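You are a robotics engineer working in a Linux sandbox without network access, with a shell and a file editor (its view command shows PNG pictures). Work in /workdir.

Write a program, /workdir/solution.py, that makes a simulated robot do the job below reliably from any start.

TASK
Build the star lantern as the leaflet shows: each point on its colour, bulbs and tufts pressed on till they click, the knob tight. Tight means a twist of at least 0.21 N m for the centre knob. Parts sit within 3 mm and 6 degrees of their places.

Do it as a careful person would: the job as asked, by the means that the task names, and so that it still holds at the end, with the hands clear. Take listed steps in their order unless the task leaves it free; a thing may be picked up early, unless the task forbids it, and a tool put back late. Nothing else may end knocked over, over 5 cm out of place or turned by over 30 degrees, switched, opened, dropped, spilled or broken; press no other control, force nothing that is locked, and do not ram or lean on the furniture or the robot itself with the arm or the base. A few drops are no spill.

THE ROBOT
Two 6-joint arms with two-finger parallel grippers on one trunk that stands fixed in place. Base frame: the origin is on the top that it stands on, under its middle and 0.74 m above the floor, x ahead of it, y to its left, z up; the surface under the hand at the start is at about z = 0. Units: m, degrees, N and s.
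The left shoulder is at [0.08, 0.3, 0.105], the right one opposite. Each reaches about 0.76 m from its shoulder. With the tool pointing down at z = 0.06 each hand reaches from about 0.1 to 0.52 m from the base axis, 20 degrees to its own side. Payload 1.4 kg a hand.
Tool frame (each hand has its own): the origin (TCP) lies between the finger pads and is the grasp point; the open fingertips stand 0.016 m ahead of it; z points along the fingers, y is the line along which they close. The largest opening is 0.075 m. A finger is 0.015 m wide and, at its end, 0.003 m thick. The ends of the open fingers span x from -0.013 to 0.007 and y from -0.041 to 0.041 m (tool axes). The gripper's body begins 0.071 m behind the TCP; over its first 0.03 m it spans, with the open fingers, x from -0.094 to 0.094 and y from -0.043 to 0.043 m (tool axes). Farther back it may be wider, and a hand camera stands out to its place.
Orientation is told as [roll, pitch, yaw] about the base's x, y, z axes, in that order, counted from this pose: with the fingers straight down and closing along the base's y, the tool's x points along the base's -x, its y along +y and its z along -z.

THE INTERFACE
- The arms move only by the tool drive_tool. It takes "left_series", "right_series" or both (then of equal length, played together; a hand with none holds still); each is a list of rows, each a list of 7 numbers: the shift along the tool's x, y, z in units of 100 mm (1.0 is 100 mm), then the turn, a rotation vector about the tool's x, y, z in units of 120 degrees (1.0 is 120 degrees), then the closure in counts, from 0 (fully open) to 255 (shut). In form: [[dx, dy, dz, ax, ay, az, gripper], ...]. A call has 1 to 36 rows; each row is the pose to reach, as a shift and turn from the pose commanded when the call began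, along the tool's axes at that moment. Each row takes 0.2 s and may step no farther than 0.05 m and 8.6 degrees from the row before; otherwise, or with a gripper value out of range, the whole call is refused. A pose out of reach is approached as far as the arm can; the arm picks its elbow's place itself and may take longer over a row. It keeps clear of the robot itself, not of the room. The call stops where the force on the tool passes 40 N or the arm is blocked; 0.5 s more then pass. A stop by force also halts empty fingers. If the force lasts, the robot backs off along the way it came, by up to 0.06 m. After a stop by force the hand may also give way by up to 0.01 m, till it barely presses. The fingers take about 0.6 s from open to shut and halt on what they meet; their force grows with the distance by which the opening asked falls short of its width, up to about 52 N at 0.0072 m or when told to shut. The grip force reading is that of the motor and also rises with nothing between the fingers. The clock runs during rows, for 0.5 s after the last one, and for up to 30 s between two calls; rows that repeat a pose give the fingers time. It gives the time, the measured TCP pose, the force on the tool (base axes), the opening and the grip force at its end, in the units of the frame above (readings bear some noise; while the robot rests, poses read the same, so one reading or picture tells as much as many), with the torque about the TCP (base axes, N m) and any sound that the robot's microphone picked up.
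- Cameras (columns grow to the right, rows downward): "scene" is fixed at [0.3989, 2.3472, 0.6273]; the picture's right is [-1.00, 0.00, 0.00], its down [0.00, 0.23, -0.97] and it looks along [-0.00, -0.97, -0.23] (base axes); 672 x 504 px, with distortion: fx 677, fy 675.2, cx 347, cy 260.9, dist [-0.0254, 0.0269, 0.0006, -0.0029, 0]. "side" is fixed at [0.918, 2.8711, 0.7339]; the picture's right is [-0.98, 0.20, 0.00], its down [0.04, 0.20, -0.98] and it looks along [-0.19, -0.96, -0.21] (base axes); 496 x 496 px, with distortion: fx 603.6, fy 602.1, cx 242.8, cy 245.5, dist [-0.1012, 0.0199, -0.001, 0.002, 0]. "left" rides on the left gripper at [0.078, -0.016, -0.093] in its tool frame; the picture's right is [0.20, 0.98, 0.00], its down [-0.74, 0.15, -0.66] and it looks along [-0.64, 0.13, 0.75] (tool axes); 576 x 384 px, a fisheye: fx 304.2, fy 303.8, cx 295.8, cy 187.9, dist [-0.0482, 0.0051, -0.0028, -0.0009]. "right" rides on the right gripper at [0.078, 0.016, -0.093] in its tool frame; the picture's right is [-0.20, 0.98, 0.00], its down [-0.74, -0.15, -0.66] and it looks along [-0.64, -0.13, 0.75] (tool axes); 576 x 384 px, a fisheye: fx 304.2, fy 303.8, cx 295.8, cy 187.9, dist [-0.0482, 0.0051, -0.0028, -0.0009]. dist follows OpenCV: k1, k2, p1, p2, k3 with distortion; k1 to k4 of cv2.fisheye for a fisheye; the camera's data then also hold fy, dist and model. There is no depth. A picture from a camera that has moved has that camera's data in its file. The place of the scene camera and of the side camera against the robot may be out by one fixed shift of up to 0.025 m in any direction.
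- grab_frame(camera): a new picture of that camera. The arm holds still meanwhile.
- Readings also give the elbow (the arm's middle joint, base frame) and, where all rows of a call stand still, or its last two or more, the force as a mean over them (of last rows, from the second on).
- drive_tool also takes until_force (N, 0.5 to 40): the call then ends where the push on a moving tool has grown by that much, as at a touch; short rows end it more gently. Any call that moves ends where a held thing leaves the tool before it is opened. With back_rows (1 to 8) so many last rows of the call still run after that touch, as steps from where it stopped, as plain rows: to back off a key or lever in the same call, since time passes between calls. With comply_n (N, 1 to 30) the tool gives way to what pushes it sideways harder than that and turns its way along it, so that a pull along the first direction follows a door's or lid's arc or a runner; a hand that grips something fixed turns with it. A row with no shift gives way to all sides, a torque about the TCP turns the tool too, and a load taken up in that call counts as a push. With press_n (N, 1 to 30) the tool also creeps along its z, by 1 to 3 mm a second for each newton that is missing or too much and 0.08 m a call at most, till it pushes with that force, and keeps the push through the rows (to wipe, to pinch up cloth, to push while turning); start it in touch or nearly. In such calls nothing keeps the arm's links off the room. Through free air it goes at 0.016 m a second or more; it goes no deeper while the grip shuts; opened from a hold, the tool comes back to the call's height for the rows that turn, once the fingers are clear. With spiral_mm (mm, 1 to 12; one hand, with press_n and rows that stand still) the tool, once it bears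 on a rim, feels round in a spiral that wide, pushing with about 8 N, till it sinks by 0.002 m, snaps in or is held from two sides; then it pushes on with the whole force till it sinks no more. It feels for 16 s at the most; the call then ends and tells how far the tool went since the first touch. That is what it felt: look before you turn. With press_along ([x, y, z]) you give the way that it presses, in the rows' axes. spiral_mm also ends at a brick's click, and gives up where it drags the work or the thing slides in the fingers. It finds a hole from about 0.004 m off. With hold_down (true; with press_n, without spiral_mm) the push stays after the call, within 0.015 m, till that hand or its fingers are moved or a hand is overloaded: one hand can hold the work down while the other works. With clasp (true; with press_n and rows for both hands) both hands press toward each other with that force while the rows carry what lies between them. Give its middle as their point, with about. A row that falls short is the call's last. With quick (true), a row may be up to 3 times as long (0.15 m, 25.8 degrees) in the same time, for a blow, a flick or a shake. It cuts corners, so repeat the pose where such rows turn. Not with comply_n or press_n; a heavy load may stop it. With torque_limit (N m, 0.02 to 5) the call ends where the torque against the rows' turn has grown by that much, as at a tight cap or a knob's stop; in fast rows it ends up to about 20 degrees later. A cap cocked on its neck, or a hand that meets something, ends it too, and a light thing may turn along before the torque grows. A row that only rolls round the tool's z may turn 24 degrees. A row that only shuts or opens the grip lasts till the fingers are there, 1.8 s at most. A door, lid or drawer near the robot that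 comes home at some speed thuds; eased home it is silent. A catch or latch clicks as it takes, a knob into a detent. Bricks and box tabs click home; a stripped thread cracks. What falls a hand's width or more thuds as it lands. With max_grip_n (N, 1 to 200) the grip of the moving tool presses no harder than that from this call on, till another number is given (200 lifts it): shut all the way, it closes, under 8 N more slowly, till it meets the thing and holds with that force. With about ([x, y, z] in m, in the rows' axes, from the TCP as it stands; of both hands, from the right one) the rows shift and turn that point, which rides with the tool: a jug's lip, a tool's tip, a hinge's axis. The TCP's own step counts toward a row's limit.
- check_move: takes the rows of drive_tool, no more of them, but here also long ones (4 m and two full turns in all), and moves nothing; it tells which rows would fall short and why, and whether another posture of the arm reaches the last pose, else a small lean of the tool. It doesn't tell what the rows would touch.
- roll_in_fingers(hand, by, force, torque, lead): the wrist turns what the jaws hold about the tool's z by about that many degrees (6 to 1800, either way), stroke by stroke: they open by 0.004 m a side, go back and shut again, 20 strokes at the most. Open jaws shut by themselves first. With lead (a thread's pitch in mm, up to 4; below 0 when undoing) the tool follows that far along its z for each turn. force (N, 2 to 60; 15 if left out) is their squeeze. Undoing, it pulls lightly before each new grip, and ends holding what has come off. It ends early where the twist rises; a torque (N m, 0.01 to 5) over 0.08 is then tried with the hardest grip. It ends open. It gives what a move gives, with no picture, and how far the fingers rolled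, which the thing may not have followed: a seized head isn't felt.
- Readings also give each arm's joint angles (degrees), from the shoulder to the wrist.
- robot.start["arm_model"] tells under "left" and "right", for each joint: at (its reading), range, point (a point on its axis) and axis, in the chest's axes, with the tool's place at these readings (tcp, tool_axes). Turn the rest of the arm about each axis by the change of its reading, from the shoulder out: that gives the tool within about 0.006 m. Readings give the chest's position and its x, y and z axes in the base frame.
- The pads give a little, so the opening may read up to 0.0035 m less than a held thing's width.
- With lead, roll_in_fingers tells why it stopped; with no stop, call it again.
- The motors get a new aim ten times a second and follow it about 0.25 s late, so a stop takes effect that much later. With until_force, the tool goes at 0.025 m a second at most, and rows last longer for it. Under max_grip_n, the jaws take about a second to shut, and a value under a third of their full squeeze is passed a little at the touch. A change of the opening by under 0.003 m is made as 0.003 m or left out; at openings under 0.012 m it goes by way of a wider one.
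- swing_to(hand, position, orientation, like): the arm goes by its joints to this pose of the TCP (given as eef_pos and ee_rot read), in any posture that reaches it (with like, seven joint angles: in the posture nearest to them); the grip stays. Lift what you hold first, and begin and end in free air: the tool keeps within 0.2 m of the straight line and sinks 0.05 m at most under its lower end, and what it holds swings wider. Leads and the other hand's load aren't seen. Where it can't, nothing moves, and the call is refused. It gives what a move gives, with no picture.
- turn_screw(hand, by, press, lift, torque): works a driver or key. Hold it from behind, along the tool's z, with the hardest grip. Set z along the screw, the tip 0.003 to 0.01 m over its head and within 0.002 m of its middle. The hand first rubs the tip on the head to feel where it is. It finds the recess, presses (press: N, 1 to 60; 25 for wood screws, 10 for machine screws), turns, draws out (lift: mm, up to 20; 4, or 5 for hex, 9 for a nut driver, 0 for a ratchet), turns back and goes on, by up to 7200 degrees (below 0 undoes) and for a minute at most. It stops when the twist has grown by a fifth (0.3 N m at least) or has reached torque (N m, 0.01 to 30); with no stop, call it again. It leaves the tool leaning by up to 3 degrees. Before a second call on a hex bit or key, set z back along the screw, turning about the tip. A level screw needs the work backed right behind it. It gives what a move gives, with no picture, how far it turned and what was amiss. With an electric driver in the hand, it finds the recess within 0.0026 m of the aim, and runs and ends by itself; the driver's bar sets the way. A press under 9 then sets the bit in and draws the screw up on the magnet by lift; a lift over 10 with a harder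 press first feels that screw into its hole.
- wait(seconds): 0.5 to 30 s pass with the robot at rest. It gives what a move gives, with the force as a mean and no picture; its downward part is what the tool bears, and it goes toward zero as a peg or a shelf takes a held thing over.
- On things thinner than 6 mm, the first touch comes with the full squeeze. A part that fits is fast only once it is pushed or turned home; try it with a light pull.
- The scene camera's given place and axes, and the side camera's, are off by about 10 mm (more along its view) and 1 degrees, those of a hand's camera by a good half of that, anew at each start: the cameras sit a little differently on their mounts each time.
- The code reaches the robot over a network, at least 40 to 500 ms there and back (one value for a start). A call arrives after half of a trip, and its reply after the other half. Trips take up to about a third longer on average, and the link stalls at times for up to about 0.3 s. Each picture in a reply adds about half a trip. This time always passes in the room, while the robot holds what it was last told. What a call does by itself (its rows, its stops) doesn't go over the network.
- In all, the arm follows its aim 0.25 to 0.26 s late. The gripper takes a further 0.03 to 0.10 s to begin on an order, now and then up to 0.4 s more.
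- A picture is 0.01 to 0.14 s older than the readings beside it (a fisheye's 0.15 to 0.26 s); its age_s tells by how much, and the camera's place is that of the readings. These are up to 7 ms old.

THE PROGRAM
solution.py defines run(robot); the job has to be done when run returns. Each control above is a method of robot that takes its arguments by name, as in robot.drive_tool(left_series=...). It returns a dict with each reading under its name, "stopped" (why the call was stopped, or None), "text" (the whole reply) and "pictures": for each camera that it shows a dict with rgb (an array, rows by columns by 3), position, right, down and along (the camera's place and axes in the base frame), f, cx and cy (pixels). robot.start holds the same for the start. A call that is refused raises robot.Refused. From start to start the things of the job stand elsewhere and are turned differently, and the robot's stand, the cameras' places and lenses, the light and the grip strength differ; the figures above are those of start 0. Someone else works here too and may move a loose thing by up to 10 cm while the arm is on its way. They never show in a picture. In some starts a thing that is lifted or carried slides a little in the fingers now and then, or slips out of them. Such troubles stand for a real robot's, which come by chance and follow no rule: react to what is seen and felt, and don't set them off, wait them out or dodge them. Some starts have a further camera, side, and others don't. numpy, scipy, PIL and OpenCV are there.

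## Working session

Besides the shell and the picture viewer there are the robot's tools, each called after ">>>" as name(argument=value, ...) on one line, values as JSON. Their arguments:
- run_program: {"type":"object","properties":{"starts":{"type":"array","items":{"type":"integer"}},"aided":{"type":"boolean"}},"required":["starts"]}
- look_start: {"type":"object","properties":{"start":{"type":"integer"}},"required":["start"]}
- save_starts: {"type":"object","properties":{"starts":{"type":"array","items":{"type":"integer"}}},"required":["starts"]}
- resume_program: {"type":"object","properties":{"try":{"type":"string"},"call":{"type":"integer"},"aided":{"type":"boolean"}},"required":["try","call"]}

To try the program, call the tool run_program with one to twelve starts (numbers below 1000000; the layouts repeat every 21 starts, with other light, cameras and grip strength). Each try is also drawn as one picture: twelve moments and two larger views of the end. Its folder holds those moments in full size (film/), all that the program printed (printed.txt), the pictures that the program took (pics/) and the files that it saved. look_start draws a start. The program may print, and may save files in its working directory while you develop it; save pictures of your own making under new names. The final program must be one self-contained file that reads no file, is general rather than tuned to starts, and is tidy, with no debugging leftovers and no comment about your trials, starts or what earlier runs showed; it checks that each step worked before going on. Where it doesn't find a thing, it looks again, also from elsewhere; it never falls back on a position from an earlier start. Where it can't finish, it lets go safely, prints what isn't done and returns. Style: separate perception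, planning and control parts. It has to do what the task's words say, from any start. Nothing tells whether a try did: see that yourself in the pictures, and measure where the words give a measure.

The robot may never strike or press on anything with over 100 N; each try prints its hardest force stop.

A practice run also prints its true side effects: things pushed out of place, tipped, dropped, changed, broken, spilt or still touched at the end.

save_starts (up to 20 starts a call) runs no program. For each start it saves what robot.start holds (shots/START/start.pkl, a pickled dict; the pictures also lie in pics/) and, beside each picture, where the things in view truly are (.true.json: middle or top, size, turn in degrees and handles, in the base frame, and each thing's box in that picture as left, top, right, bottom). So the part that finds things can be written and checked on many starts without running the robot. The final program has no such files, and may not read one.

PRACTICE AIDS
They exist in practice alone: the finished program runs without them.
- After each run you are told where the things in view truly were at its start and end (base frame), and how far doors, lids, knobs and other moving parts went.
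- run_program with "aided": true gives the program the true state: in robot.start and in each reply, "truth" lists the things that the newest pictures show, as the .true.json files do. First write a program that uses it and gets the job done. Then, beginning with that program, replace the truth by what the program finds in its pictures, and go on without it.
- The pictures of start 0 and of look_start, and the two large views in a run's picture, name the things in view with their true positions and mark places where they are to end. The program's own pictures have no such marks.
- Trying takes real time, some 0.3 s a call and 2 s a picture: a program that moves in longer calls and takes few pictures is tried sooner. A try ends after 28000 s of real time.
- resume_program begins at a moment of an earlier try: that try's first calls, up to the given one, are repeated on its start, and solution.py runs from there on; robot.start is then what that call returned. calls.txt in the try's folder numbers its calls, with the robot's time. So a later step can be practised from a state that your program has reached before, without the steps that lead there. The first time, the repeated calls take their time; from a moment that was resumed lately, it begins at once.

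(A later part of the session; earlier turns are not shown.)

```bash
cd /workdir && cat parts/68_skills.py
```

```text
# =============================================================================
# Handling the parts
# =============================================================================

HELD_SPREAD = np.array([1.0 * MM, 0.3 * MM, 0.6 * MM, 0.4 * DEG, 1.0 * DEG, 1.5 * DEG])
SET_SPREAD = np.array([2 * MM, 2 * MM, 0.5 * MM, 0.3 * DEG, 0.3 * DEG, 2 * DEG])
# The rim that each kind has to pass on the way down: its height above the seat, and the aim's tolerance.
RIMS = {kind: np.array(sizes) * MM for kind, sizes in
        {"bulb": (10, 0.6), "tuft": (10.2, 0.6), "point": (7, 1.0), "rosette": (24.2, 0.6), "knob": (7, 0.6)}.items()}
BESIDE, OVER_POINTS = 0.01, 0.056
# Where to try for a hole in turn, ahead of the hand and to its left (mm).
TRIALS = ((0, 0), (0, 0), (-1.6, 0), (1.6, 0), (0, 1.6), (0, -1.6), (-3.2, 0), (3.2, 0))
CLICK_FORCES = (10, 16, 22, 27, 32, 36, 39, 39)
DRAWING_FORCE = 3
THREAD_PITCH, TIGHT, SNUG = 1.25 * MM, 0.36, 0.08


class Hands:
    """Picks parts up, sets them down and mounts them."""

    def __init__(self, rig):
        self.rig, self.world, self.frame = rig, rig.world, rig.frame

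    @staticmethod
    def grips(arm, thing):
        return -0.005 < arm.opening - GRIPS[thing.kind][1] * MM < 0.003

    def close_on(self, arm, thing):
        arm.fingers(0, max_grip_n=GRIPS[thing.kind][2])
        log("opening", arm.opening, arm.reply[arm.hand + "_grip_force"])
        if not self.grips(arm, thing):
            arm.fingers(approach_opening(thing.kind))
            raise Trouble(f"the fingers did not close on the {thing.name}")

    def line_up(self, arm, point, goal, tolerance, things, with_yaw=False):
        """Looks and trims until a picture shows that a point of the tool will come down as in the pose goal()."""
        for slack in (1, 1, 1.5, 2, 3):
            self.rig.look(arm, *things)
            log("miss", arm.miss(point(), goal(), with_yaw) * 1000)
            if arm.miss(point(), goal(), with_yaw) < slack * tolerance:
                return
            arm.settle(point(), goal(), 0.7 * tolerance, with_yaw)
        raise Trouble("the hand does not line up")

    def grasp(self, arm, thing, grip):
        """Closes the fingers on a thing; returns its pose in the tool's axes."""
        def over(height):
            return shifted(thing.pose @ grip, UP * height)

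        clear = thing.shape.height - GRIPS[thing.kind][0] * MM + 0.008
        arm.closure = closure_for(approach_opening(thing.kind))
        self.rig.approach(arm, lambda: over(clear), thing)
        arm.line(over(clear))
        self.rig.look(arm, thing)
        arm.line(over(0.005))
        self.line_up(arm, lambda: PAD, lambda: over(0), 0.0012, [thing])
        arm.dip(arm.aim(PAD, over(0.0005))[1])
        self.rig.look(arm, thing)
        held = inverse(arm.tool) @ thing.pose
        log("grip off", difference(arm.tool, over(0)) * ([1000] * 3 + [1 / DEG] * 3))
        self.close_on(arm, thing)
        held[1, 3] = 0
        return held

    def pick(self, arm, thing, grip):
        held = self.grasp(arm, thing, grip)
        self.world.put(thing, held, HELD_SPREAD * [1, 1, 1, 1, 1, 1 + 3 * (thing.kind == "point")], arm.hand)
        arm.rise(0.06)
        self.rig.look(arm, thing)
        log("held", difference(thing.pose, inverse(grip)) * ([1000] * 3 + [1 / DEG] * 3))
        if not self.grips(arm, thing):
            raise Trouble(f"the {thing.name} has slipped out")

    def release(self, arm, thing):
        """Lets go and lifts the hand; returns whether a picture shows the thing where it was left."""
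        arm.fingers((GRIPS[thing.kind][1] + 14) * MM)
        arm.rise(0.045)
        return thing in self.rig.look(arm, thing)

    def set_down(self, arm, thing, place):
        def over(height):
            return shifted(place @ inverse(thing.pose), UP * height)

        self.rig.hover(arm, over(0.03))
        self.rig.look(arm, thing)
        arm.line(over(0.006))
        arm.dip(arm.aim(thing.pose[:3, 3], over(-0.004))[1])
        arm.push(thing.pose[:3, 3], over(0), 2)
        arm.rest()
        now = arm.tool @ thing.pose
        log("set down", now[2, 3] * 1000, lean_of(now) / DEG)
        if now[2, 3] > 0.007:
            raise Trouble(f"something lies under the {thing.name}")
        self.world.put(thing, flat_pose(*now[:2, 3], yaw_of(now)), SET_SPREAD)
        self.release(arm, thing)

    def slide_frame(self, arm, handle, grip, shift):
        """Slides the frame over the table by a handle in its middle."""
        centre = self.grasp(arm, handle, grip)[:3, 3]
        arm.line(shifted(arm.tool, shift))
        arm.rest()
        self.world.put(self.frame, flat_pose(*apply(arm.tool, centre[None])[0, :2], yaw_of(self.frame.pose)), 2 * SET_SPREAD)
        arm.fingers(approach_opening(handle.kind))
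        arm.rise(0.045)

    def draw(self, arm, point, tip, touch, shift):
        """Draws a point over the table with the shut fingers' tip pressed lightly on its top."""
        def over(height):
            return shifted(point.pose @ touch, UP * height)

        arm.closure = closure_for(0)
        self.rig.approach(arm, lambda: over(0.022), point)
        arm.line(over(0.008))
        self.line_up(arm, lambda: tip, lambda: over(0), 0.002, [point])
        arm.dip(arm.aim(tip, over(0))[1])
        arm.push(tip, over(0), DRAWING_FORCE)
        start = arm.tool
        log("touch", (apply(start, tip[None])[0] - point.pose[:3, 3]) * 1000)
        path = np.array([shifted(start, shift * share) for share in np.linspace(0, 1, 20)[1:]])
        arm.follow(arm.calibration.solve(path)[0], load=arm.pressing(tip, DRAWING_FORCE))
        moved = np.diff(apply(np.array([start, arm.tool]), tip[None]), axis=0)[0, 0] * [1, 1, 0]
        log("drawn", shift * 1000, moved * 1000, apply(arm.tool, tip[None])[0, 2] * 1000)
        self.rig.look(arm)  # dev
        self.world.put(point, shifted(point.pose, moved), NEW_SPREAD)
        arm.rise(0.04)
        self.rig.verify(arm, point)

    def off_seat(self, arm, thing, seat):
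        """How far a part lies from a seat on the frame: sideways, upward and in its turn."""
        off = inverse(self.frame.pose @ seat) @ (arm.tool @ thing.pose if thing.holder else thing.pose)
        log_seat(arm, thing, self.frame.pose @ seat)
        return np.hypot(*off[:2, 3]), off[2, 3], lean_of(off) if thing.shape.round else np.linalg.norm(difference(off, pose())[3:])

    def sink(self, arm, point, seat):
        """Lowers a point between its neighbours, outward of its seat where there is more room."""
        def over(height):
            return self.frame.pose @ seat @ pose([BESIDE, 0, height]) @ inverse(point.pose)

        self.rig.approach(arm, lambda: over(OVER_POINTS), self.frame, point)
        arm.line(over(OVER_POINTS))
        self.line_up(arm, lambda: point.pose[:3, 3], lambda: over(OVER_POINTS - 0.005), 0.003, [self.frame, point], True)
        arm.line(over(0.014))
        self.rig.look(arm, point)
        if self.off_seat(arm, point, seat)[1] > 0.024:
            raise Trouble(f"the {point.name} catches on the way down")

    def enter(self, arm, thing, seat, aside):
        """Lets a held part down on its seat, aiming aside of it; returns whether it goes in."""
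        def over(height):
            return shifted(self.frame.pose @ seat @ inverse(thing.pose), aside + UP * height)

        rim, tolerance = RIMS[thing.kind]
        arm.line(over(rim + 0.005))
        if self.off_seat(arm, thing, seat)[1] > rim + 0.015:
            raise Trouble(f"something is in the way of the {thing.name}")
        self.line_up(arm, lambda: thing.pose[:3, 3], lambda: over(rim - MM), tolerance, [self.frame, thing], not thing.shape.round)
        tip = thing.pose[:3, 3]
        arm.dip(arm.aim(tip, over(rim - 0.003))[1])
        log_seat(arm, thing, self.frame.pose @ seat, "dipped")
        arm.follow(np.linspace(arm.angles, arm.aim(tip, over(0)), 4)[1:])
        arm.push(tip, over(0), 4)
        sideways, height, _ = self.off_seat(arm, thing, seat)
        if height < -0.004 or sideways > 0.008:
            raise Trouble(f"the {thing.name} has come down beside its seat")
        if thing.kind == "knob":
            self.twist(arm, (arm.tool @ thing.pose)[:3, 3], 45 * DEG, 6)
            return self.stays_down(arm)
        if abs(height - rim) < 0.0045 and thing.shape.round:
            self.world.touch(arm.state(), thing, self.frame, height - rim)
        return height < max(rim / 2, rim - 0.006)

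    @staticmethod
    def stays_down(arm):
        """Whether what the hand grips holds against a light pull."""
        arm.rest()
        start = arm.tool
        arm.line(shifted(start, UP * 0.008))
        risen = arm.tool[2, 3] - start[2, 3]
        log("risen", risen * 1000)
        arm.line(start)
        return risen < 0.005

    def click(self, arm, thing, seat, clicks):
        """Presses a part ever harder till the microphone has counted more than so many clicks."""
        tip, goal = thing.pose[:3, 3], self.frame.pose @ seat @ inverse(thing.pose)
        for force in CLICK_FORCES:
            if arm.clicks > clicks:
                break
            arm.push(tip, goal, force, max_grip_n=max(GRIPS[thing.kind][2], 1.35 * force))
            log("pressed", force, arm.clicks - clicks, arm.reply[arm.hand + "_wrist_force"])
        arm.push(tip, goal, 3)
        if arm.clicks == clicks:
            raise Trouble(f"the {thing.name} does not click")

    def mount(self, arm, thing, seat):
        """Sets a held part on a seat of the frame, makes it fast as its kind needs, and lets go."""
        if thing.kind == "point":
            self.sink(arm, thing, seat)
        else:
            above = shifted(seat, UP * (RIMS[thing.kind][0] + 0.005))
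            self.rig.approach(arm, lambda: self.frame.pose @ above @ inverse(thing.pose), self.frame, thing)
        axes, clicks = turn(2, bearing(arm.tool[:3, 1]) - np.pi / 2)[:, :2], arm.clicks
        if not any(self.enter(arm, thing, seat, axes @ trial * MM) for trial in TRIALS):
            raise Trouble(f"the {thing.name} does not go on its seat")
        if thing.kind in ("bulb", "tuft"):
            self.click(arm, thing, seat, clicks)
        arm.rest()
        self.world.loosen(self.frame, NUDGE)
        if thing.kind in ("point", "rosette"):
            self.world.put(thing, arm.tool @ thing.pose, SET_SPREAD)
            seen = self.release(arm, thing)
            sideways, height, turned = self.off_seat(arm, thing, seat)
            log("released", seen)
            if sideways > 0.003 or abs(height) > 0.0035 or turned > 5 * DEG:
                raise Trouble(f"the {thing.name} sits askew")
            self.world.attach(thing, self.frame, seat)
        else:
            self.off_seat(arm, thing, seat)
            self.world.attach(thing, self.frame, shifted(seat, UP * 0.006 * (thing.kind == "knob")))
            self.release(arm, thing)

    @staticmethod
    def twist(arm, centre, angle, press):
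        """Turns the hand clockwise about the upright axis through centre, pressing down there."""
        start = arm.tool
        turns = -np.linspace(0, angle, int(angle / (5 * DEG)) + 2)[1:]
        path = arm.calibration.solve(pose(centre, turn(2, turns)) @ pose(-centre) @ start)[0]
        arm.follow(path, 3, arm.pressing(apply(inverse(start), centre[None])[0], press))

    def turn_knob(self, arm, knob, sweep, twists):
        """Turns the gripped knob by sweep or till it is tight, noting its twists; returns the angle and whether it is."""
        turned = 0.0
        while True:
            resistance = twists[-1] - np.median(twists) if len(twists) > 4 else 0.0
            if turned > sweep - 4 * DEG or (turned and resistance > TIGHT):
                return turned, resistance > TIGHT
            step, press = (8 * DEG, 14) if resistance > SNUG else (25 * DEG, 8)
            step = min(step, sweep - turned)
            self.twist(arm, knob.pose[:3, 3], step, press)
            twists.append(arm.twist_about(knob.pose[:3, 3]))
            turned += step

    def tighten(self, arm, knob, stroke, twists):
        """Screws the knob down stroke by stroke; twists holds what the wrist has felt of it so far."""
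        def at(angle, height):
            return pose(knob.pose[:3, 3] + UP * height) @ grip_pose("knob", angle, stroke.pitch)

        heading, sweep, turned = stroke.heading, stroke.sweep, stroke.sweep / 2
        arm.closure = closure_for(approach_opening("knob"))
        self.rig.approach(arm, lambda: at(heading - turned, 0.012), self.frame, knob)
        arm.line(at(heading - turned, 0.006))
        for _ in range(int(2700 * DEG / sweep)):
            arm.follow(arm.calibration.solve(np.array([at(angle, 0.006) for angle in heading - np.linspace(turned, 0, 30)[1:]]))[0])
            self.world.loosen(self.frame, NUDGE)
            self.line_up(arm, lambda: PAD, lambda: at(heading, 0), 0.001, [self.frame, knob])
            arm.dip(arm.aim(PAD, at(heading, 0.002))[1])
            self.close_on(arm, knob)
            count = len(twists)  # dev
            turned, tight = self.turn_knob(arm, knob, sweep, twists)
            log("knob", round(turned / DEG), (inverse(self.frame.pose) @ knob.pose)[:3, 3] * 1000, yaw_of(self.frame.pose) / DEG, np.array(twists[count:]))
            lowered = shifted(knob.seat, -UP * THREAD_PITCH * turned / (2 * np.pi))
            self.world.attach(knob, self.frame, max(lowered, SEATS["knob"][0], key=lambda seat: seat[2, 3]))
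            arm.rest()
            if tight:
                self.world.loosen(knob, np.r_[0, 0, 2 * MM, 0, 0, 0])
                if self.release(arm, knob) and self.off_seat(arm, knob, SEATS["knob"][0])[1] > 0.003:
                    raise Trouble("the knob binds before it is down")
                return
            arm.fingers(approach_opening("knob"))
        raise Trouble("the knob does not get tight")

    def back_off(self, arm):
        """Lifts the hand clear after a trouble; returns the part that has slipped out of it, if any."""
        thing = self.rig.held(arm)
        with suppress(Trouble):
            arm.rest()
            if thing is None and arm.closure == CLOSURES[0]:
                arm.fingers(arm.opening + 0.016)
            arm.rise(np.clip(0.13 - arm.tool[2, 3], 0.005, 0.07))
        return thing if thing and not self.grips(arm, thing) else None
```

```bash
cd /workdir && cat parts/40_world.py parts/45_search.py
```

```text
# =============================================================================
# Perception: fitting models to pictures
# =============================================================================

class Fit:
    """A shape's pose in one picture, refined from a guess by its edges.

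    start is the guess in the camera's axes, spread the covariance of its twist,
    and covered tells for points in the camera's axes whether something hides them.
    """

    def __init__(self, picture, shape, start, spread, covered, blur):
        self.picture, self.shape, self.start, self.covered = picture, shape, start, covered
        self.spread = spread + blur
        doubt, results = self.doubt(), []
        for approach in (self.as_guessed, self.by_outline, self.by_colour):
            self.twist, self.info, self.pull = np.zeros(6), np.zeros((6, 6)), np.zeros(6)
            self.count = self.match = 0
            approach(doubt)
            for reach in (2.5, 2.0):
                self.refine(reach)
            self.tint = agreement(picture, shape, self.pose, covered)
            strain = self.twist @ np.linalg.solve(self.spread, self.twist)
            results.append((self.good + self.match - 0.004 * strain, dict(vars(self))))
            if self.good and self.match > 0.82:
                break
        vars(self).update(max(results, key=lambda result: result[0])[1])
        soften = np.linalg.inv(np.eye(6) + self.info @ blur)
        self.info, self.pull = soften @ self.info, soften @ self.pull

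    @property
    def pose(self):
        return nudged(self.start, self.twist)

    @property
    def good(self):
        sharp = self.count >= 25 and self.match > 0.75
        return (self.count >= np.clip(150 * self.shape.radius, 10, 24) and self.match > self.shape.crispness
                and self.tint > (0.18 if sharp else 0.55))

    def slopes(self, points, pulls):
        return np.c_[pulls, np.cross(points - self.start[:3, 3], pulls)]

    def doubt(self):
        """How many pixels the guess may be off."""
        points = apply(self.start, self.shape.corners[::max(len(self.shape.corners) // 24, 1)])
        points = points[self.picture.inside(self.picture.project(points), -30)]
        worst = 0.0
        for direction in np.eye(3)[:2] if len(points) else ():
            slopes = self.slopes(points, image_edges(self.picture, points, np.tile(direction, (len(points), 1)))[2])
            worst = max(worst, np.einsum("ni,ij,nj->n", slopes, self.spread, slopes).mean())
        return np.clip(3 * np.sqrt(worst), 3, 60)

    def as_guessed(self, doubt):
        self.refine(min(doubt, 4))

    def by_outline(self, doubt):
        self.slide(doubt, with_edges=True)
        for reach in (7, 5, 3.5):
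            self.refine(min(doubt, reach))

    def by_colour(self, doubt):
        reach = min(doubt, 8 if self.slide(doubt, with_edges=False) else 45)
        while reach > 2.5:
            self.refine(reach, by_colour=True)
            reach *= 0.65

    def slide(self, reach, with_edges):
        """Shifts the guess across the picture to where its colours, and its edges too, agree best."""
        picture = self.picture
        points, colours = visible_spots(picture, self.shape, self.start, self.covered)
        if len(points) < 4:
            return False
        shifts = np.stack(np.meshgrid(*[np.linspace(-reach, reach, 2 * int(reach / 2) + 1)] * 2), -1).reshape(-1, 2)
        pixels = picture.project(points) + shifts[:, None]
        score = sum(picture.sample(picture.colours[c], pixels[:, colours == c]).sum(1) for c in np.unique(colours)) / len(points)
        rim, directions, _ = self.visible_edges()
        if with_edges and len(rim):
            stride = len(rim) // 150 + 1
            pixels, normals, _ = image_edges(picture, rim[::stride], directions[::stride])
            pixels = pixels + shifts[:, None]
            change = picture.sample(picture.image, pixels + 1.5 * normals) - picture.sample(picture.image, pixels - 1.5 * normals)
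            score += np.minimum(np.linalg.norm(change, axis=-1) / 45, 1).mean(1)
        weights = np.exp(40 * score - 40 * score.max() - 2 * (shifts ** 2).sum(1) / reach ** 2)
        best = np.linalg.norm(shifts - shifts[weights.argmax()], axis=1) < 6
        shift = np.average(shifts[best], axis=0, weights=weights[best])
        middle = np.tile(points.mean(0), (2, 1))
        _, normals, pulls = image_edges(picture, middle, np.eye(3)[:2])
        slopes = self.slopes(middle, pulls)
        self.twist = self.spread @ slopes.T @ np.linalg.solve(slopes @ self.spread @ slopes.T + np.eye(2), normals @ shift)
        return True

    def visible_edges(self):
        """Points and directions in the camera's axes, and inner colours, of the edges that should show."""
        now = self.pose
        eye = inverse(now)[:3, 3]
        points, directions, inner = self.shape.edges(eye)
        keep = self.picture.inside(self.picture.project(apply(now, points)))
        keep[keep] = ~hidden(points[keep], eye, self.shape.faces)
        keep[keep] = ~self.covered(apply(now, points[keep]))
        return apply(now, points[keep]), directions[keep] @ now[:3, :3].T, inner[keep]

    def refine(self, reach, by_colour=False):
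        points, directions, inner = self.visible_edges()
        keep = (inner >= 0) | (not by_colour)
        if keep.sum() < 6:
            return
        picture, points = self.picture, points[keep]
        pixels, normals, pulls = image_edges(picture, points, directions[keep])
        offsets, strength = picture.find_edges(pixels, normals, reach, inner[keep] if by_colour else None)
        slopes = self.slopes(points, pulls)
        offsets += slopes @ self.twist
        density = min(1, self.shape.spacing * picture.focal[0] / np.linalg.norm(points, axis=1).mean() / 4)
        for _ in range(5):
            miss = offsets - slopes @ self.twist
            weights = density * strength / (1 + (4 * miss / reach) ** 2) * min(1, 2.5 / reach)
            self.info, self.pull = slopes.T @ (slopes * weights[:, None]), slopes.T @ (weights * offsets)
            self.twist = np.linalg.solve(np.eye(6) + self.spread @ self.info, self.spread @ self.pull)
        self.count, self.match = len(miss), np.mean((np.abs(miss) < 1.2) & (strength > 0.2))
        self.pixels = pixels  # dev


def visible_spots(picture, shape, place, covered):
    """The shape's colour spots that should show, in the camera's axes, and their colours."""
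    points = np.vstack([np.zeros((0, 3))] + [p for p, _ in shape.spots])
    colours = np.array([COLOURS.index(c) for p, c in shape.spots for _ in p], int)
    eye = inverse(place)[:3, 3]
    keep = picture.inside(picture.project(apply(place, points)))
    keep[keep] = ~hidden(points[keep] + 2 * MM * unit(eye - points[keep]), eye, shape.faces)
    keep[keep] = ~covered(apply(place, points[keep]))
    return apply(place, points[keep]), colours[keep]


def agreement(picture, shape, place, covered):
    """How well a shape's colours show at a place in the camera's axes; middling if few of them are in view."""
    points, colours = visible_spots(picture, shape, place, covered)
    u, v = picture.project(points).round().astype(int).T
    return (picture.colours[colours, v, u].sum() + 2 * 0.7) / (len(points) + 2)


# =============================================================================
# Perception: one estimate of the arms' errors and of where things are
# =============================================================================

STIFFNESS = np.array([80.0, 80, 80, 10, 10, 10])
FLEX = np.array([0.03, 0.03, 0.03, 0.2, 0.2, 0.2]) * DEG
SLACK = np.array([0.26, 0.33, 0.33, 0.14, 0.16, 0.12]) * DEG
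SLACK_TORQUE = np.array([0.5, 0.5, 0.5, 0.17, 0.17, 0.17])


def gravity(chain, q):
    """The torque that the arm's weight puts on each joint."""
    places, rots = chain.links(q)
    masses = [(1.24, (places[0] + places[1]) / 2), (0.85, places[1] + rots[2] @ [-0.054, 0, 0.12]),
              (0.46, places[2] + rots[3] @ [0, 0, 0.055]), (0.35, places[3] + rots[4] @ [0, 0, 0.036]),
              (0.7, places[3] + rots[5] @ [0, 0, 0.09])]
    torque = np.zeros(6)
    for link, (mass, centre) in enumerate(masses, 2):
        torque[:link] -= 9.81 * mass * chain.jacobian(q, centre)[2, :link]
    return torque


def give(torque):
    """How far each link stays behind its motor under a motor torque."""
    return FLEX * torque + SLACK * np.tanh(torque / SLACK_TORQUE)


class Calibration:
    """How an arm's true links and camera differ from what its motors read."""

    BASE, OFFSET, GIVE, WOBBLE, MOUNT = slice(0, 6), slice(6, 12), slice(12, 18), slice(18, 24), slice(24, 30)
    SPREAD = np.r_[0.012, 0.006, 0.002, np.array([0.25, 0.2, 0.01, 0.7, 0.6, 1.0, 3.0, 2.0, 3.5]) * DEG, [0.3] * 6,
                   np.array([0.04, 0.03, 0.03, 0.05, 0.05, 0.05]) * DEG, 0.006, 0.004, 0.006, [0.45 * DEG] * 3]

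    def __init__(self, chain):
        self.chain, side = chain, chain.side
        axes = np.array([[0.203 * side, 0.979, 0], [-0.7385, 0.153 * side, -0.6567], [-0.643, 0.133 * side, 0.754]])
        self.nominal = pose([0.078, -0.016 * side, -0.093], Rotation.from_matrix(axes.T).as_matrix())
        self.errors = np.zeros(30)
        self.errors[self.BASE] = 0, 0, -0.002, 0, -0.85 * DEG, 0

    @property
    def base(self):
        return nudged(pose(self.chain.base), self.errors[self.BASE]) @ pose(-self.chain.base)

    @property
    def mount(self):
        return nudged(self.nominal, self.errors[self.MOUNT])

    def lead(self, lag):
        """Link angles less motor angles, while the links give by lag."""
        return self.errors[self.OFFSET] + self.errors[self.WOBBLE] - lag * (1 + self.errors[self.GIVE])

    def tool(self, angles):
        return self.base @ self.chain.tool(angles)

    def solve(self, tool):
        return self.chain.solve(inverse(self.base) @ tool, self.errors[self.OFFSET])

    def tool_slopes(self, motors, lag):
        """The tool's twist per unit of each error."""
        angles = motors + self.lead(lag)
        jacobian = self.chain.jacobian(angles)
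        base = carry(self.chain.tool(angles)[:3, 3] - self.chain.base)
        return np.hstack([base, jacobian, -jacobian * lag, jacobian, np.zeros((6, 6))])


def carry(arm):
    """Carries a twist over to a point that lies arm away on the same body."""
    out = np.eye(6)
    out[:3, 3:] = np.cross(np.eye(3), arm).T
    return out


def both(rot):
    return np.kron(np.eye(2), rot)


class View:
    """A picture together with the state of the arm that took it."""

    def __init__(self, hand, picture, motors, lag, opening):
        self.hand, self.picture, self.motors, self.lag, self.opening = hand, picture, motors, lag, opening
        self.mask = None


class Thing:
    """A part: its pose is in the base frame, or in the tool's axes while a hand holds it."""

    def __init__(self, kind, shape, colour=None):
        self.kind, self.shape, self.colour = kind, shape, colour
        self.name = f"{colour} {kind}" if colour else kind
        self.pose = self.home = self.holder = self.seat = self.slot = None
        self.mounted = []

    @property
    def landmarks(self):
        """The large pieces by which the thing is located."""
        return [self] + [part for part in self.mounted if part.kind == "point"]


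# How far a picture's fit of a kind is trusted: across and along the view per metre of distance, and in turn.
BLUR = {"frame": (0.0004, 0.001, 0.03), "point": (0.002, 0.006, 0.5), "hand": (0.001, 0.004, 0.1),
        "leaflet": (0.02, 0.05, 3.0)}
SMALL_BLUR = (0.003, 0.05, 3.0)
PLAY = np.array([0.6 * MM, 0.6 * MM, 0.4 * MM, 0.2 * DEG, 0.2 * DEG, 0.7 * DEG])


def blur_of(kind, place):
    across, depth, angle = BLUR.get(kind, SMALL_BLUR)
    at = place[:3, 3]
    blur = np.diag([across ** 2 * (at @ at)] * 3 + [(angle * DEG) ** 2] * 3)
    blur[:3, :3] += depth ** 2 * np.outer(at, at)
    return blur


class World:
    """A Kalman filter over both arms' errors and the poses of all things."""

    def __init__(self, things):
        self.things = things
        self.arms = {hand: Calibration(chain) for hand, chain in CHAINS.items()}
        self.slots = {hand: slice(30 * i, 30 * i + 30) for i, hand in enumerate(CHAINS)}
        for i, thing in enumerate(things):
            thing.slot = slice(60 + 6 * i, 66 + 6 * i)
        self.cov = np.diag(np.r_[Calibration.SPREAD, Calibration.SPREAD, np.zeros(6 * len(things))] ** 2)
        self.last_motors = {}

    def put(self, thing, place, spread, holder=None):
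        """Sets a thing's pose anew; spread holds the deviations of its twist."""
        thing.pose, thing.holder = place, holder
        self.cov[thing.slot] = self.cov[:, thing.slot] = 0
        for part in thing.mounted:
            self.attach(part, thing, part.seat)
        self.loosen(thing, spread)

    def attach(self, part, thing, seat):
        """Sets a part on a seat that is given in a thing's axes."""
        part.pose, part.holder, part.seat = thing.pose @ seat, None, seat
        link = carry(part.pose[:3, 3] - thing.pose[:3, 3])
        self.cov[part.slot] = link @ self.cov[thing.slot]
        self.cov[:, part.slot] = self.cov[:, thing.slot] @ link.T
        self.loosen(part, PLAY)
        if part not in thing.mounted:
            thing.mounted.append(part)

    @staticmethod
    def forget(thing):
        for part in [thing] + thing.mounted:
            part.pose = part.holder = None

    def loosen(self, thing, spread):
        """Allows for a thing having moved, together with those that are mounted on it."""
        slopes = np.zeros((len(self.cov), 6))
        for part in [thing] + thing.mounted:
            slopes[part.slot] = carry(part.pose[:3, 3] - thing.pose[:3, 3]) * spread
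        self.cov += slopes @ slopes.T

    def snapshot(self):
        return self.cov.copy(), [arm.errors.copy() for arm in self.arms.values()], [thing.pose for thing in self.things]

    def restore(self, snapshot):
        self.cov, errors, poses = snapshot
        for arm, values in zip(self.arms.values(), errors):
            arm.errors = values
        for thing, place in zip(self.things, poses):
            thing.pose = place

    def tool(self, view):
        arm = self.arms[view.hand]
        return arm.tool(view.motors + arm.lead(view.lag))

    def camera(self, view):
        return self.tool(view) @ self.arms[view.hand].mount

    def relative(self, view, thing):
        """A thing's pose in the camera's axes, and its twist there per unit of the state."""
        arm, tool = self.arms[view.hand], self.tool(view)
        camera = tool @ arm.mount
        place = tool @ thing.pose if thing.holder else thing.pose
        slopes = np.zeros((6, len(self.cov)))
        own = slopes[:, self.slots[view.hand]]
        if not thing.holder:
            own -= carry(place[:3, 3] - tool[:3, 3]) @ arm.tool_slopes(view.motors, view.lag)
        own[:, arm.MOUNT] = -carry(place[:3, 3] - camera[:3, 3]) @ both(tool[:3, :3])
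        if thing.slot:
            slopes[:, thing.slot] = both(tool[:3, :3]) if thing.holder else np.eye(6)
        return inverse(camera) @ place, both(camera[:3, :3].T) @ slopes

    def correct(self, slopes, info, pull):
        spread = self.cov @ slopes.T
        gain = spread @ np.linalg.inv(np.eye(6) + info @ slopes @ spread)
        step = gain @ pull
        self.cov -= gain @ info @ spread.T
        self.cov = (self.cov + self.cov.T) / 2
        for hand, arm in self.arms.items():
            arm.errors += step[self.slots[hand]]
        for thing in self.things:
            if thing.pose is not None:
                thing.pose = nudged(thing.pose, step[thing.slot])

    def touch(self, view, part, thing, excess):
        """Takes in that a held part rests on a thing, where the estimate has it higher by excess."""
        (held, held_slopes), (place, slopes) = self.relative(view, part), self.relative(view, thing)
        up = np.r_[self.camera(view)[2, :3], 0, 0, 0] / (0.6 * MM)
        self.correct(held_slopes - carry(held[:3, 3] - place[:3, 3]) @ slopes, np.outer(up, up), -up * excess / (0.6 * MM))

    def follow(self, hand, motors):
        """Lets the short-lived part of an arm's error fade as its joints move on."""
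        kept = np.exp(-np.abs(motors - self.last_motors.get(hand, motors)).max() / (12 * DEG))
        self.last_motors[hand] = motors
        index = np.arange(len(self.cov))[self.slots[hand]][Calibration.WOBBLE]
        self.arms[hand].errors[Calibration.WOBBLE] *= kept
        self.cov[index] *= kept
        self.cov[:, index] *= kept
        self.cov[index, index] += (1 - kept ** 2) * Calibration.SPREAD[Calibration.WOBBLE] ** 2

    def hand_mask(self, view):
        """The pixels that the hand and its load fill."""
        if view.mask is not None:
            return view.mask
        mask = np.zeros(view.picture.image.shape[:2], np.uint8)
        mount = self.arms[view.hand].mount
        load = [apply(t.pose, body) for t in self.things if t.holder == view.hand for body in t.shape.bodies]
        for cloud in hand_shape(view.opening).bodies + load:
            rim = along(outline(cloud, mount[:3, 3]), 2 * MM)[0]
            cv2.fillPoly(mask, [view.picture.project(apply(inverse(mount), rim)).round().astype(np.int32)], 1)
        view.mask = cv2.dilate(mask, np.ones((7, 7), np.uint8))
        return view.mask

    def in_sight(self, view, points):
        """The pixels of points in the base frame, and whether they lie in the picture and off the hand."""
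        pixels = view.picture.project((points - self.camera(view)[:3, 3]) @ self.camera(view)[:3, :3])
        return pixels, view.picture.inside(pixels) & (view.picture.sample(self.hand_mask(view), pixels) == 0)

    def cover(self, view, thing):
        """A test for points in the camera's axes: does the hand or another thing hide them?"""
        to_camera, mount = inverse(self.camera(view)), inverse(self.arms[view.hand].mount)
        others = [(t.shape, to_camera @ t.pose) for t in self.things if t is not thing and t.pose is not None and not t.holder]
        if thing.holder:
            others.append((hand_shape(view.opening), mount))

        def covered(points):
            out = np.zeros(len(points), bool)
            if not thing.holder:
                out = view.picture.sample(self.hand_mask(view), view.picture.project(points)) > 0
            rays, lengths = unit(points), np.linalg.norm(points, axis=1)
            for shape, place in others:
                at = place[:3, 3]
                near = np.linalg.norm(at - rays * np.minimum(rays @ at, lengths)[:, None], axis=1) < shape.extent
                if near.any():
                    back = inverse(place)
                    out[near] |= hidden(apply(back, points[near]), back[:3, 3], shape.faces)
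            return out
        return covered

    def fit(self, view, thing):
        place, slopes = self.relative(view, thing)
        spread = slopes @ self.cov @ slopes.T
        return Fit(view.picture, thing.shape, place, spread, self.cover(view, thing), blur_of(thing.kind, place)), slopes

    def fit_mount(self, view):
        """Finds the camera's place on the hand from the outline of the fingers."""
        for _ in range(2):
            hand = Thing("hand", hand_shape(view.opening, self.arms[view.hand].mount[1, 3]))
            hand.pose, hand.holder, hand.shape.faces = pose(), view.hand, []
            place, slopes = self.relative(view, hand)
            fit = Fit(view.picture, hand.shape, place, slopes @ self.cov @ slopes.T,
                      lambda points: np.zeros(len(points), bool), blur_of("hand", place))
            self.correct(slopes, fit.info, fit.pull)
        return fit


# =============================================================================
# Perception: finding things and keeping track of them
# =============================================================================

AREA = (-0.15, 0.95), (-0.65, 0.85)
STANDING = {"bulb": 6 * MM}
NEW_SPREAD = np.array([0.008, 0.008, 0.0003, 0.002, 0.002, 0.1])
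SLIDE_SPREAD = np.array([3 * MM, 0.2 * MM, 3 * MM, 0.5 * DEG, 5 * DEG, 3 * DEG])


def table_grid(step, area=AREA):
    x, y = np.meshgrid(*[np.arange(low, high, step) for low, high in area])
    return np.c_[x.ravel(), y.ravel(), np.zeros(x.size)]


def votes(world, views, spots, places):
    """How well colour spots agree with the views, for each place (-0.5 to 0.5)."""
    total, weight = np.zeros(len(places)), np.full(len(places), 0.4)
    count = sum(len(points) for points, _ in spots)
    for view in views:
        distance = np.linalg.norm(places[:, :3, 3] - world.camera(view)[:3, 3], axis=1)
        nearness = np.minimum(0.3 / distance, 1.2) ** 2 / count
        for points, colour in spots:
            pixels, seen = world.in_sight(view, apply(places, points))
            shares = view.picture.sample(view.picture.colours[COLOURS.index(colour)], pixels)
            total += nearness * (seen * (shares - 0.5)).sum(1)
            weight += nearness * seen.sum(1)
    return total / weight


def taken(world, points, but, margin=0.0):
    """Which points lie over another thing, or within margin of it."""
    out = np.zeros(len(points), bool)
    for thing in world.things:
        if thing not in but and thing.pose is not None and not thing.holder:
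            local = apply(inverse(thing.pose), points)
            local[:, 2] = 3 * MM
            if thing.kind == "frame" or thing.shape.round:
                out |= np.hypot(local[:, 0], local[:, 1]) < min(thing.shape.radius, 0.145) + margin
            else:
                out |= np.any([(local @ faces[:, :3].T + faces[:, 3]).max(1) < margin for faces in thing.shape.faces], axis=0)
    return out


def candidates(world, views, thing, area):
    """The likeliest places of a thing that stands on the table, best first."""
    shape = thing.shape
    step = np.clip(shape.radius / 3.5, 3.5 * MM, 15 * MM)
    cells = table_grid(step, area) + UP * STANDING.get(thing.kind, 0)
    cells = cells[~taken(world, cells, [thing] + [t for t in world.things if t.kind == "block"], 6 * MM)]
    points, colour = min(shape.spots, key=lambda spots: np.hypot(*spots[0].T[:2]).min())
    key = [(points[[np.hypot(*points.T[:2]).argmin()]] * [0, 0, 1], colour)]
    if thing.kind == "frame":
        key = [(circle(0.008, 0.02, 3), "white")]
    score = votes(world, views, key, pose(cells)) + (len(thing.landmarks) > 1)
    cells, score = cells[score > 0], score[score > 0]
    if shape.radius < 0.1 and len(cells):
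        score += votes(world, views, [(circle(shape.radius + 0.013, 0.005, 6), "wood")], pose(cells))
    cells = cells[np.argsort(-score)[:2500 if shape.radius > 0.1 else 500]]
    if not len(cells):
        return
    yaws = np.arange(0, 360, 360 if shape.round else 15) * DEG
    places = pose(cells[:, None], turn(2, yaws)).reshape(-1, 4, 4)
    spots = [(p, c) for p, c in shape.spots + shape.halo if all(c != part.colour for part in thing.mounted)]
    spots += [(apply(part.seat, p), c) for part in thing.landmarks[1:] for p, c in part.shape.spots]
    for stride in (4, 1):
        score = votes(world, views, [(p[::stride], c) for p, c in spots], places)
        best = np.argsort(-score)[:600]
        places, score = places[best], score[best]
    nearby = np.array(list(itertools.product((-1, -0.5, 0, 0.5, 1), repeat=3))) * [step, step, 12 * DEG * (not shape.round)]
    nearby, found = flat_pose(*np.unique(nearby, axis=0).T), []
    for place in places[score > 0.05]:
        if all(np.linalg.norm(place[:3, 3] - other[:3, 3]) > 3 * step for other in found):
            found.append(place)
            score = votes(world, views, spots, place @ nearby)
            weights = np.exp(100 * (score - score.max()))
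            middle = np.average(np.c_[nearby[:, :2, 3], yaw_of(nearby)], axis=0, weights=weights)
            yield place @ flat_pose(*middle)


def expected(world, view, thing):
    """Whether enough of a thing should show in a view to be worth a fit."""
    place = world.relative(view, thing)[0]
    if np.linalg.norm(place[:3, 3]) > min(0.3 + 8 * thing.shape.radius, 0.8):
        return False
    points = apply(place, thing.shape.edges(inverse(place)[:3, 3])[0][::3])
    seen = view.picture.inside(view.picture.project(points))
    seen[seen] = ~world.cover(view, thing)(points[seen])
    return seen.mean() > (0.06 if thing.mounted else 0.3 if thing.shape.radius > 0.1 or thing.seat is not None else 0.55)


def track(world, view, thing):
    """Fits a thing in a view and takes that in; returns whether the view bears it out. A held part may have slid."""
    def slid():
        return np.linalg.norm(np.cross(fit.twist[:3], unit(fit.start[:3, 3]))) > 1.5 * MM or np.linalg.norm(fit.twist[3:]) > 5 * DEG

    fit, slopes = world.fit(view, thing)
    if thing.holder and (slid() or not fit.good):
        before, first = world.snapshot(), fit
        world.loosen(thing, SLIDE_SPREAD)
        fit, slopes = world.fit(view, thing)
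        if not (fit.good and slid() and fit.match > max(0.7, first.match - 0.03)):
            world.restore(before)
            fit = first
        log("slide?", fit is not first, fit.twist * ([1000] * 3 + [1 / DEG] * 3))
    log_fit(world, view, thing, fit)
    if fit.good:
        world.correct(slopes, fit.info, fit.pull)
    return fit.good


def confirm(world, views, thing):
    """Fits a thing in the views that should show it; returns how many fits agree and how many do not."""
    pairs = [(view, part) for view in views for part in thing.landmarks if expected(world, view, part)]
    pairs.sort(key=lambda pair: np.linalg.norm(world.relative(*pair)[0][:3, 3]))
    agreed = sum(track(world, view, part) for view, part in pairs)
    return agreed, len(pairs) - agreed


def find(world, views, things, area=AREA):
    """Looks for things of one kind in the views, and takes those that the views bear out into the world."""
    missing = [thing for thing in things if thing.pose is None]
    for place in itertools.islice(candidates(world, views, missing[0], area), len(missing) + 4) if missing else ():
        thing = missing[0]
        if taken(world, place[None, :3, 3], [t for t in world.things if t.kind == "block"])[0]:
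            continue
        before = world.snapshot()
        world.put(thing, place, NEW_SPREAD * [1, 1, 1, 1, 1, not thing.shape.round])
        agreed, refused = confirm(world, views, thing)
        if agreed > refused / 2 and agreed >= min(len(views), 2) - (refused == 0):
            missing.pop(0)
            if not missing:
                break
        else:
            world.restore(before)
    return not missing
```

```bash
cd /workdir && cat parts/20_shapes.py parts/65_rig.py
```

```text
# =============================================================================
# Models of the parts and of the hand
# =============================================================================

COLOURS = ("wood", "white", "red", "yellow", "green", "blue", "dark")
ARM_COLOURS = ("red", "white", "blue", "green", "yellow")


def circle(radius, z=0.0, count=24, centre=(0, 0)):
    a = np.arange(count) * 2 * np.pi / count
    return np.c_[centre[0] + radius * np.cos(a), centre[1] + radius * np.sin(a), np.full(count, z)]


def lathe(profile, centre=(0, 0), count=24):
    """Points of a turned body; profile and centre are given in millimetres."""
    return np.vstack([circle(r, z, count, centre) for r, z in profile]) * MM


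def level(outline, z):
    return np.c_[outline, np.full(len(outline), z)] * MM


def prism(outline, low, high):
    return np.vstack([level(outline, low), level(outline, high)])


def along(corners, spacing, closed=True):
    """Evenly spaced points on a polyline, and its direction at each."""
    corners = np.vstack([corners, corners[:1]]) if closed else np.asarray(corners)
    steps = np.diff(corners, axis=0)
    ends = np.r_[0, np.cumsum(np.linalg.norm(steps, axis=1))]
    count = max(int(ends[-1] / spacing), 1)
    at = (np.arange(count) + 0.5) * ends[-1] / count
    i = np.searchsorted(ends, at) - 1
    return corners[i] + unit(steps[i]) * (at - ends[i])[:, None], unit(steps[i])


def half_spaces(cloud):
    """The faces of a convex cloud as rows (normal, offset), negative inside."""
    return np.unique(ConvexHull(cloud).equations.round(6), axis=0)


def outline(cloud, eye):
    """The corners of a convex cloud's silhouette, anticlockwise as the eye sees it."""
    rays = cloud - eye
    ahead = unit(rays.mean(0))
    across = unit(np.cross(ahead, np.roll(ahead, 1) * [1, -1, 1] + 0.01))
    flat = rays @ np.c_[across, np.cross(across, ahead)] / (rays @ ahead)[:, None]
    return cloud[cv2.convexHull((flat * 1000).astype(np.float32), returnPoints=False)[:, 0]]


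def footprint(cloud, spacing):
    """Points round a convex cloud's outline on the table."""
    return along(outline(cloud * [1, 1, 0], UP), spacing)[0]


class Shape:
    """What a thing looks like and what room it takes, in its own axes.

    crispness is the share of its edges that a picture has to bear out.
    """

    def __init__(self, spacing, round_about_z=False, crispness=0.55):
        self.spacing, self.round, self.crispness = spacing * MM, round_about_z, crispness
        self.bodies, self.faces, self.rounds, self.lines, self.spots, self.halo = [], [], [], [], [], []

    def solid(self, cloud):
        self.bodies.append(cloud)
        self.faces.append(half_spaces(cloud))

    def turned(self, profile, colour, centre=(0, 0), rims=()):
        """Adds a convex turned body that is seen by its silhouette and its rims."""
        self.solid(lathe(profile, centre, 8))
        self.rounds.append((lathe(profile, centre, 32), colour))
        for rim in rims:
            self.line(lathe([rim], centre, 32), spacing=3 * MM)

    def line(self, corners, colour=None, closed=True, spacing=None):
        """Adds an edge; with a colour, that colour lies on its left."""
        self.lines.append((*along(corners, spacing or self.spacing, closed), colour))

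    def paint(self, points, colour):
        self.spots.append((np.asarray(points), colour))

    def surround(self, points):
        """Adds places that show bare wood while the thing stands by itself."""
        self.halo.append((points, "wood"))

    @cached_property
    def corners(self):
        return np.vstack(self.bodies)

    @cached_property
    def radius(self):
        return np.hypot(*self.corners.T[:2]).max()

    @cached_property
    def extent(self):
        return np.linalg.norm(self.corners, axis=1).max()

    @cached_property
    def height(self):
        return self.corners[:, 2].max()

    def edges(self, eye):
        """Points, directions and inner colours of all edges, as seen from eye."""
        found = self.lines + [(*along(outline(cloud, eye), min(self.spacing, 3 * MM)), c) for cloud, c in self.rounds]
        inner = [np.full(len(p), COLOURS.index(c) if c else -1) for p, _, c in found]
        return np.vstack([f[0] for f in found]), np.vstack([f[1] for f in found]), np.concatenate(inner)


def spun(points, angle):
    return np.asarray(points, float) @ turn(2, angle)[:2, :2].T


SOCKET_AT, STUD_AT = 66.0, 135.0
PLATE = [(137.2, 0), (57.4, 34.6), (26.4, 12.1), (26.4, -12.1), (57.4, -34.6)]


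def frame_shape():
    """The star frame: origin under its post, x toward the red plate."""
    shape = Shape(6, crispness=0.62)
    for k, colour in enumerate(ARM_COLOURS):
        a = k * 72 * DEG
        plate, ray = spun(PLATE, a), spun([(60, -43.6), (157.1, 0), (60, 43.6), (0, 0)], a)
        shape.solid(prism(ray, 0, 6))
        shape.solid(prism(plate, 6, 12))
        shape.line(level(plate, 12), colour)
        shape.line(level(plate, 6))
        shape.line(level(ray[:3], 6), "white", closed=False)
        shape.line(level(ray[:3], 0), closed=False)
        shape.paint(level(spun([(38, 0), (55, 22), (55, -22), (80, 15), (80, -15), (95, 0), (115, 0)], a), 12), colour)
        socket, stud = spun((SOCKET_AT, 0), a), spun((STUD_AT, 0), a + 36 * DEG)
        shape.turned([(8.8, 12), (8.8, 24)], None, socket, rims=[(5.25, 24)])
        shape.turned([(9, 0), (9, 11.5)], None, stud)
        shape.turned([(2.5, 11.5), (2.5, 22)], None, stud)
        spoke = spun([(80, -5), (124, -5), (124, 5), (80, 5)], a + 36 * DEG)
        shape.line(level(spoke[:2], 5), "white", closed=False)
        shape.line(level(spoke[2:], 5), "white", closed=False)
        shape.paint(level(spun([(70, 0), (90, 0), (110, 0)], a + 36 * DEG), 5), "white")
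        shape.surround(level(spun([(112, -22), (112, 22)], a + 36 * DEG), 0))
    shape.turned([(14, 6), (14, 20)], None)
    shape.turned([(3.75, 20), (3.75, 78)], None)
    return shape


def around(angle, radius, height):
    """A place on the frame, facing outward."""
    return pose(rot=turn(2, angle * DEG)) @ pose(np.array([radius, 0, height]) * MM)


SEATS = {"bulb": [around(72 * k, SOCKET_AT, 14) for k in range(5)],
         "tuft": [around(72 * k + 36, STUD_AT, 11.5) for k in range(5)],
         "rosette": [around(0, 0, 53.8)], "knob": [around(0, 0, 70.8)],
         **{f"{colour} point": [around(72 * k, SOCKET_AT, 6)] for k, colour in enumerate(ARM_COLOURS)}}
POINT = [(80.8, 0), (-10.0, 39.1), (-44.0, 14.5), (-44.0, -14.5), (-10.0, -39.1)]
POINT_TOP = 47.8


def point_shape(colour):
    """A star point: origin under its grip, x toward its tip."""
    shape = Shape(4, crispness=0.68)
    shape.solid(prism(POINT, 0, POINT_TOP))
    shape.rounds.append((prism(POINT, 0, POINT_TOP), colour))
    shape.line(level(POINT, POINT_TOP))
    shape.turned([(7.85, POINT_TOP), (7.85, 58.6), (5.2, 63.4)], None)
    shape.paint(along(level(np.array(POINT) * 0.75, POINT_TOP), 12 * MM)[0], colour)
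    shape.paint(along(level(POINT, POINT_TOP * 0.25), 20 * MM)[0], colour)
    shape.surround(along(level(np.array(POINT) * 1.45, 0), 25 * MM)[0])
    return shape


def bulb_shape():
    """A bulb: origin at the end of its stem."""
    shape = Shape(2, True)
    shape.turned([(8.9, 10), (9, 27.4), (7.2, 30.6), (3.5, 32.6)], "white")
    shape.solid(lathe([(5, 0), (5, 10)], count=8))
    shape.paint(lathe([(9, 18), (9, 25), (5, 31.5)], count=6), "white")
    shape.surround(lathe([(21, 16)], count=12))
    return shape


def tuft_shape():
    shape = Shape(2.5, True)
    shape.turned([(12.5, 0.85), (14, 18.7), (11.1, 25.8), (2, 29.8)], "yellow")
    shape.paint(lathe([(13, 6), (13.7, 14), (11.5, 24), (5, 27.7)], count=6), "yellow")
    shape.surround(lathe([(27, 8)], count=12))
    return shape


def knob_shape():
    shape = Shape(2.5, True)
    shape.turned([(14.9, 0), (14.9, 8)], "yellow")
    shape.turned([(14.9, 8), (14.9, 15), (7.9, 21.5)], "red")
    shape.paint(lathe([(12, 17.7), (5, 21.5)], count=8), "red")
    shape.paint(lathe([(14.9, 4)], count=8), "yellow")
    shape.surround(lathe([(27, 5)], count=12))
    return shape


def rosette_shape():
    shape = Shape(3, True)
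    shape.solid(lathe([(44, 0), (44, 5.5)], count=12))
    shape.line(lathe([(26.8, 5.5)], count=48), "red")
    shape.turned([(13.85, 5.5), (13.85, 17)], "yellow", rims=[(4.35, 17)])
    shape.paint(lathe([(34, 5.5)], count=12), "white")
    shape.paint(lathe([(21, 5.5)], count=12), "red")
    shape.paint(lathe([(9, 17)], count=4), "yellow")
    shape.surround(lathe([(54, 0)], count=12))
    return shape


def leaflet_shape():
    """The leaflet with the wall behind it: origin in the middle of its front edge, x toward the wall."""
    shape = Shape(8)
    shape.solid(np.array([(x, y, z) for x, z in ((0, 0), (96, 265), (193, 0)) for y in (-210, 210)]) * MM)
    shape.solid(np.array(list(itertools.product((205, 300), (-1500, 1500), (0, 900)))) * MM)
    shape.line(np.array([(96, 210, 265), (0, 210, 0), (0, -210, 0), (96, -210, 265)]) * MM, "white", closed=False)
    shape.paint(along(np.array([(40, 200, 110), (4, 200, 11), (4, -200, 11), (40, -200, 110)]) * MM, 20 * MM, False)[0], "white")
    shape.surround(along(level([(20, 230), (-18, 230), (-18, -230), (20, -230)], 0), 20 * MM, False)[0])
    return shape


def block_shape():
    shape = Shape(4)
    shape.solid(prism(list(itertools.product((-105, 105), (-17, 17))), 0, 16))
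    return shape


# One finger as (x, distance outward from its pad, z) in the tool's axes.
FINGER = {"tip": (8.7, -0.35, 13.8), "nail": (6.6, 3.2, 13.0), "waist": (6.7, 7.55, -12.2), "heel": (6.7, 24.4, -52.4),
          "tip_back": (-7.0, -0.3, 13.5), "root_back": (-53.6, 2.4, -39.5), "root": (5.9, 3.1, -53.4)}
FINGER_SOLIDS = (
    [(8.7, -0.3, 13.8), (-7, -0.3, 13.5), (6.6, 3.2, 13), (-7, 3.2, 13), (7, 7.6, -12), (7.6, 1, -12), (-29.5, 1, -12), (-29.5, 6, -12)],
    [(7, 7.6, -12), (7.6, 1, -12), (-29.5, 1, -12), (-29.5, 6, -12), (7, 25, -53), (6, 3, -53), (-66, 3, -53), (-66, 25, -53)],
    list(itertools.product((8, -92), (3, 25), (-53, -72))),
)
PALM = np.array(list(itertools.product((10, -94), (-45, 45), (-59, -100)))) * MM


def hand_shape(opening, camera_y=0.0):
    """The fingers at an opening, with the edges that the hand's own camera sees."""
    shape = Shape(3)
    for side in (-1, 1):
        def place(points):
            return (np.array(points) * MM + [0, opening / 2, 0]) * [1, side, 1]
        for cloud in FINGER_SOLIDS:
            shape.solid(place(cloud))
        gap = opening / 2 - side * camera_y
        inner = ["root_back", "tip_back"] if gap > 0.012 else ["root"] if gap < -0.006 else []
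        corners = place([FINGER[name] for name in inner + ["tip", "nail", "waist", "heel"]])
        shape.line(corners[::-side], "dark", closed=False)
    shape.solid(PALM)
    return shape


PARKED = np.array([0, -35, 105, 70, 0, 0]) * DEG
TRAVEL_FLOOR, SEARCH_FLOOR = 0.02, 0.07
NUDGE = np.array([MM, MM, 0, 0, 0, 0.5 * DEG])


class Rig:
    """Both arms among the things: moves that keep clear, and looks that keep the world up to date."""

    def __init__(self, robot, world):
        self.robot, self.world = robot, world
        self.arms = {hand: Arm(robot, hand, world) for hand in CHAINS}
        self.frame, self.leaflet, self.block = (next(t for t in world.things if t.kind == k) for k in ("frame", "leaflet", "block"))
        self.rng = np.random.default_rng(0)
        self.samples, self.view = {}, None

    def other(self, arm):
        return next(other for other in self.arms.values() if other is not arm)

    def held(self, arm):
        return next((thing for thing in self.world.things if thing.holder == arm.hand), None)

    def room(self, arm, floor=TRAVEL_FLOOR):
        other, held = self.other(arm), self.held(arm)
        balls = arm_balls(other.chain, other.angles, hand_balls(other.chain.side, other.opening, coarse=True))
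        return Room(self.world, arm.hand, arm.opening, balls, held and load_balls(held, held.pose), floor=floor)

    def go(self, arm, choices, floor=TRAVEL_FLOOR):
        """Takes the arm to the first of these joint values that it finds a way to."""
        room = self.room(arm, floor)
        for angles in choices[:4]:
            route = room.route(arm.angles, angles, self.rng)
            if route is not None:
                arm.travel(route)
                return
        raise Trouble("there is no free way for the arm")

    def hover(self, arm, tool):
        """Takes the hand to a little above a tool pose."""
        angles, margins = arm.calibration.solve(np.array([shifted(tool, UP * h) for h in (0.04, 0.025, 0.012, 0)]))
        self.go(arm, angles[(margins > DEG) & (self.room(arm).body_gap(angles) > 0)])

    def face(self, arm, thing, sample):
        """Turns the arm's camera on a thing; sample is a view by it with the hand as it is."""
        self.go(arm, lookouts_on(self.world, self.room(arm, SEARCH_FLOOR), sample, arm.angles, thing, self.rng), SEARCH_FLOOR)

    def look(self, arm, *things):
        """Takes a picture and fits these things and the lantern in it; returns those that it bears out."""
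        self.view = arm.view()
        landmarks = [t for t in self.frame.landmarks if t.pose is not None and expected(self.world, self.view, t)]
        return [thing for thing in dict.fromkeys((*landmarks, *things)) if track(self.world, self.view, thing)]

    def verify(self, arm, thing, *others):
        """Makes sure that a thing is where it is thought to be, if need be from elsewhere; returns whether the arm has stayed."""
        for attempt in range(3):
            if attempt:
                self.face(arm, thing, self.view)
            self.world.loosen(thing, NUDGE / 2 if thing is self.frame and not attempt else 4 * NUDGE)
            if set(self.look(arm, thing, *others)) & set(thing.landmarks):
                return not attempt
        raise Missing(thing)

    def approach(self, arm, tool, thing, *others):
        """Takes the hand over the pose tool() and makes sure of the thing there."""
        self.hover(arm, tool())
        if not self.verify(arm, thing, *others):
            self.hover(arm, tool())

    def park(self, arm):
        if np.abs(arm.angles - PARKED).max() > 8 * DEG:
            self.go(arm, [PARKED])

    def rooms_for(self, thing, opening=None):
        """Each arm's room for handling a thing while the other arm is parked."""
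        rooms = {}
        for hand, arm in self.arms.items():
            other = self.other(arm).chain
            balls = arm_balls(other, PARKED, hand_balls(other.side, 0, coarse=True))
            rooms[hand] = Room(self.world, hand, opening or approach_opening(thing.kind), balls, ignore=[thing])
        return rooms
```

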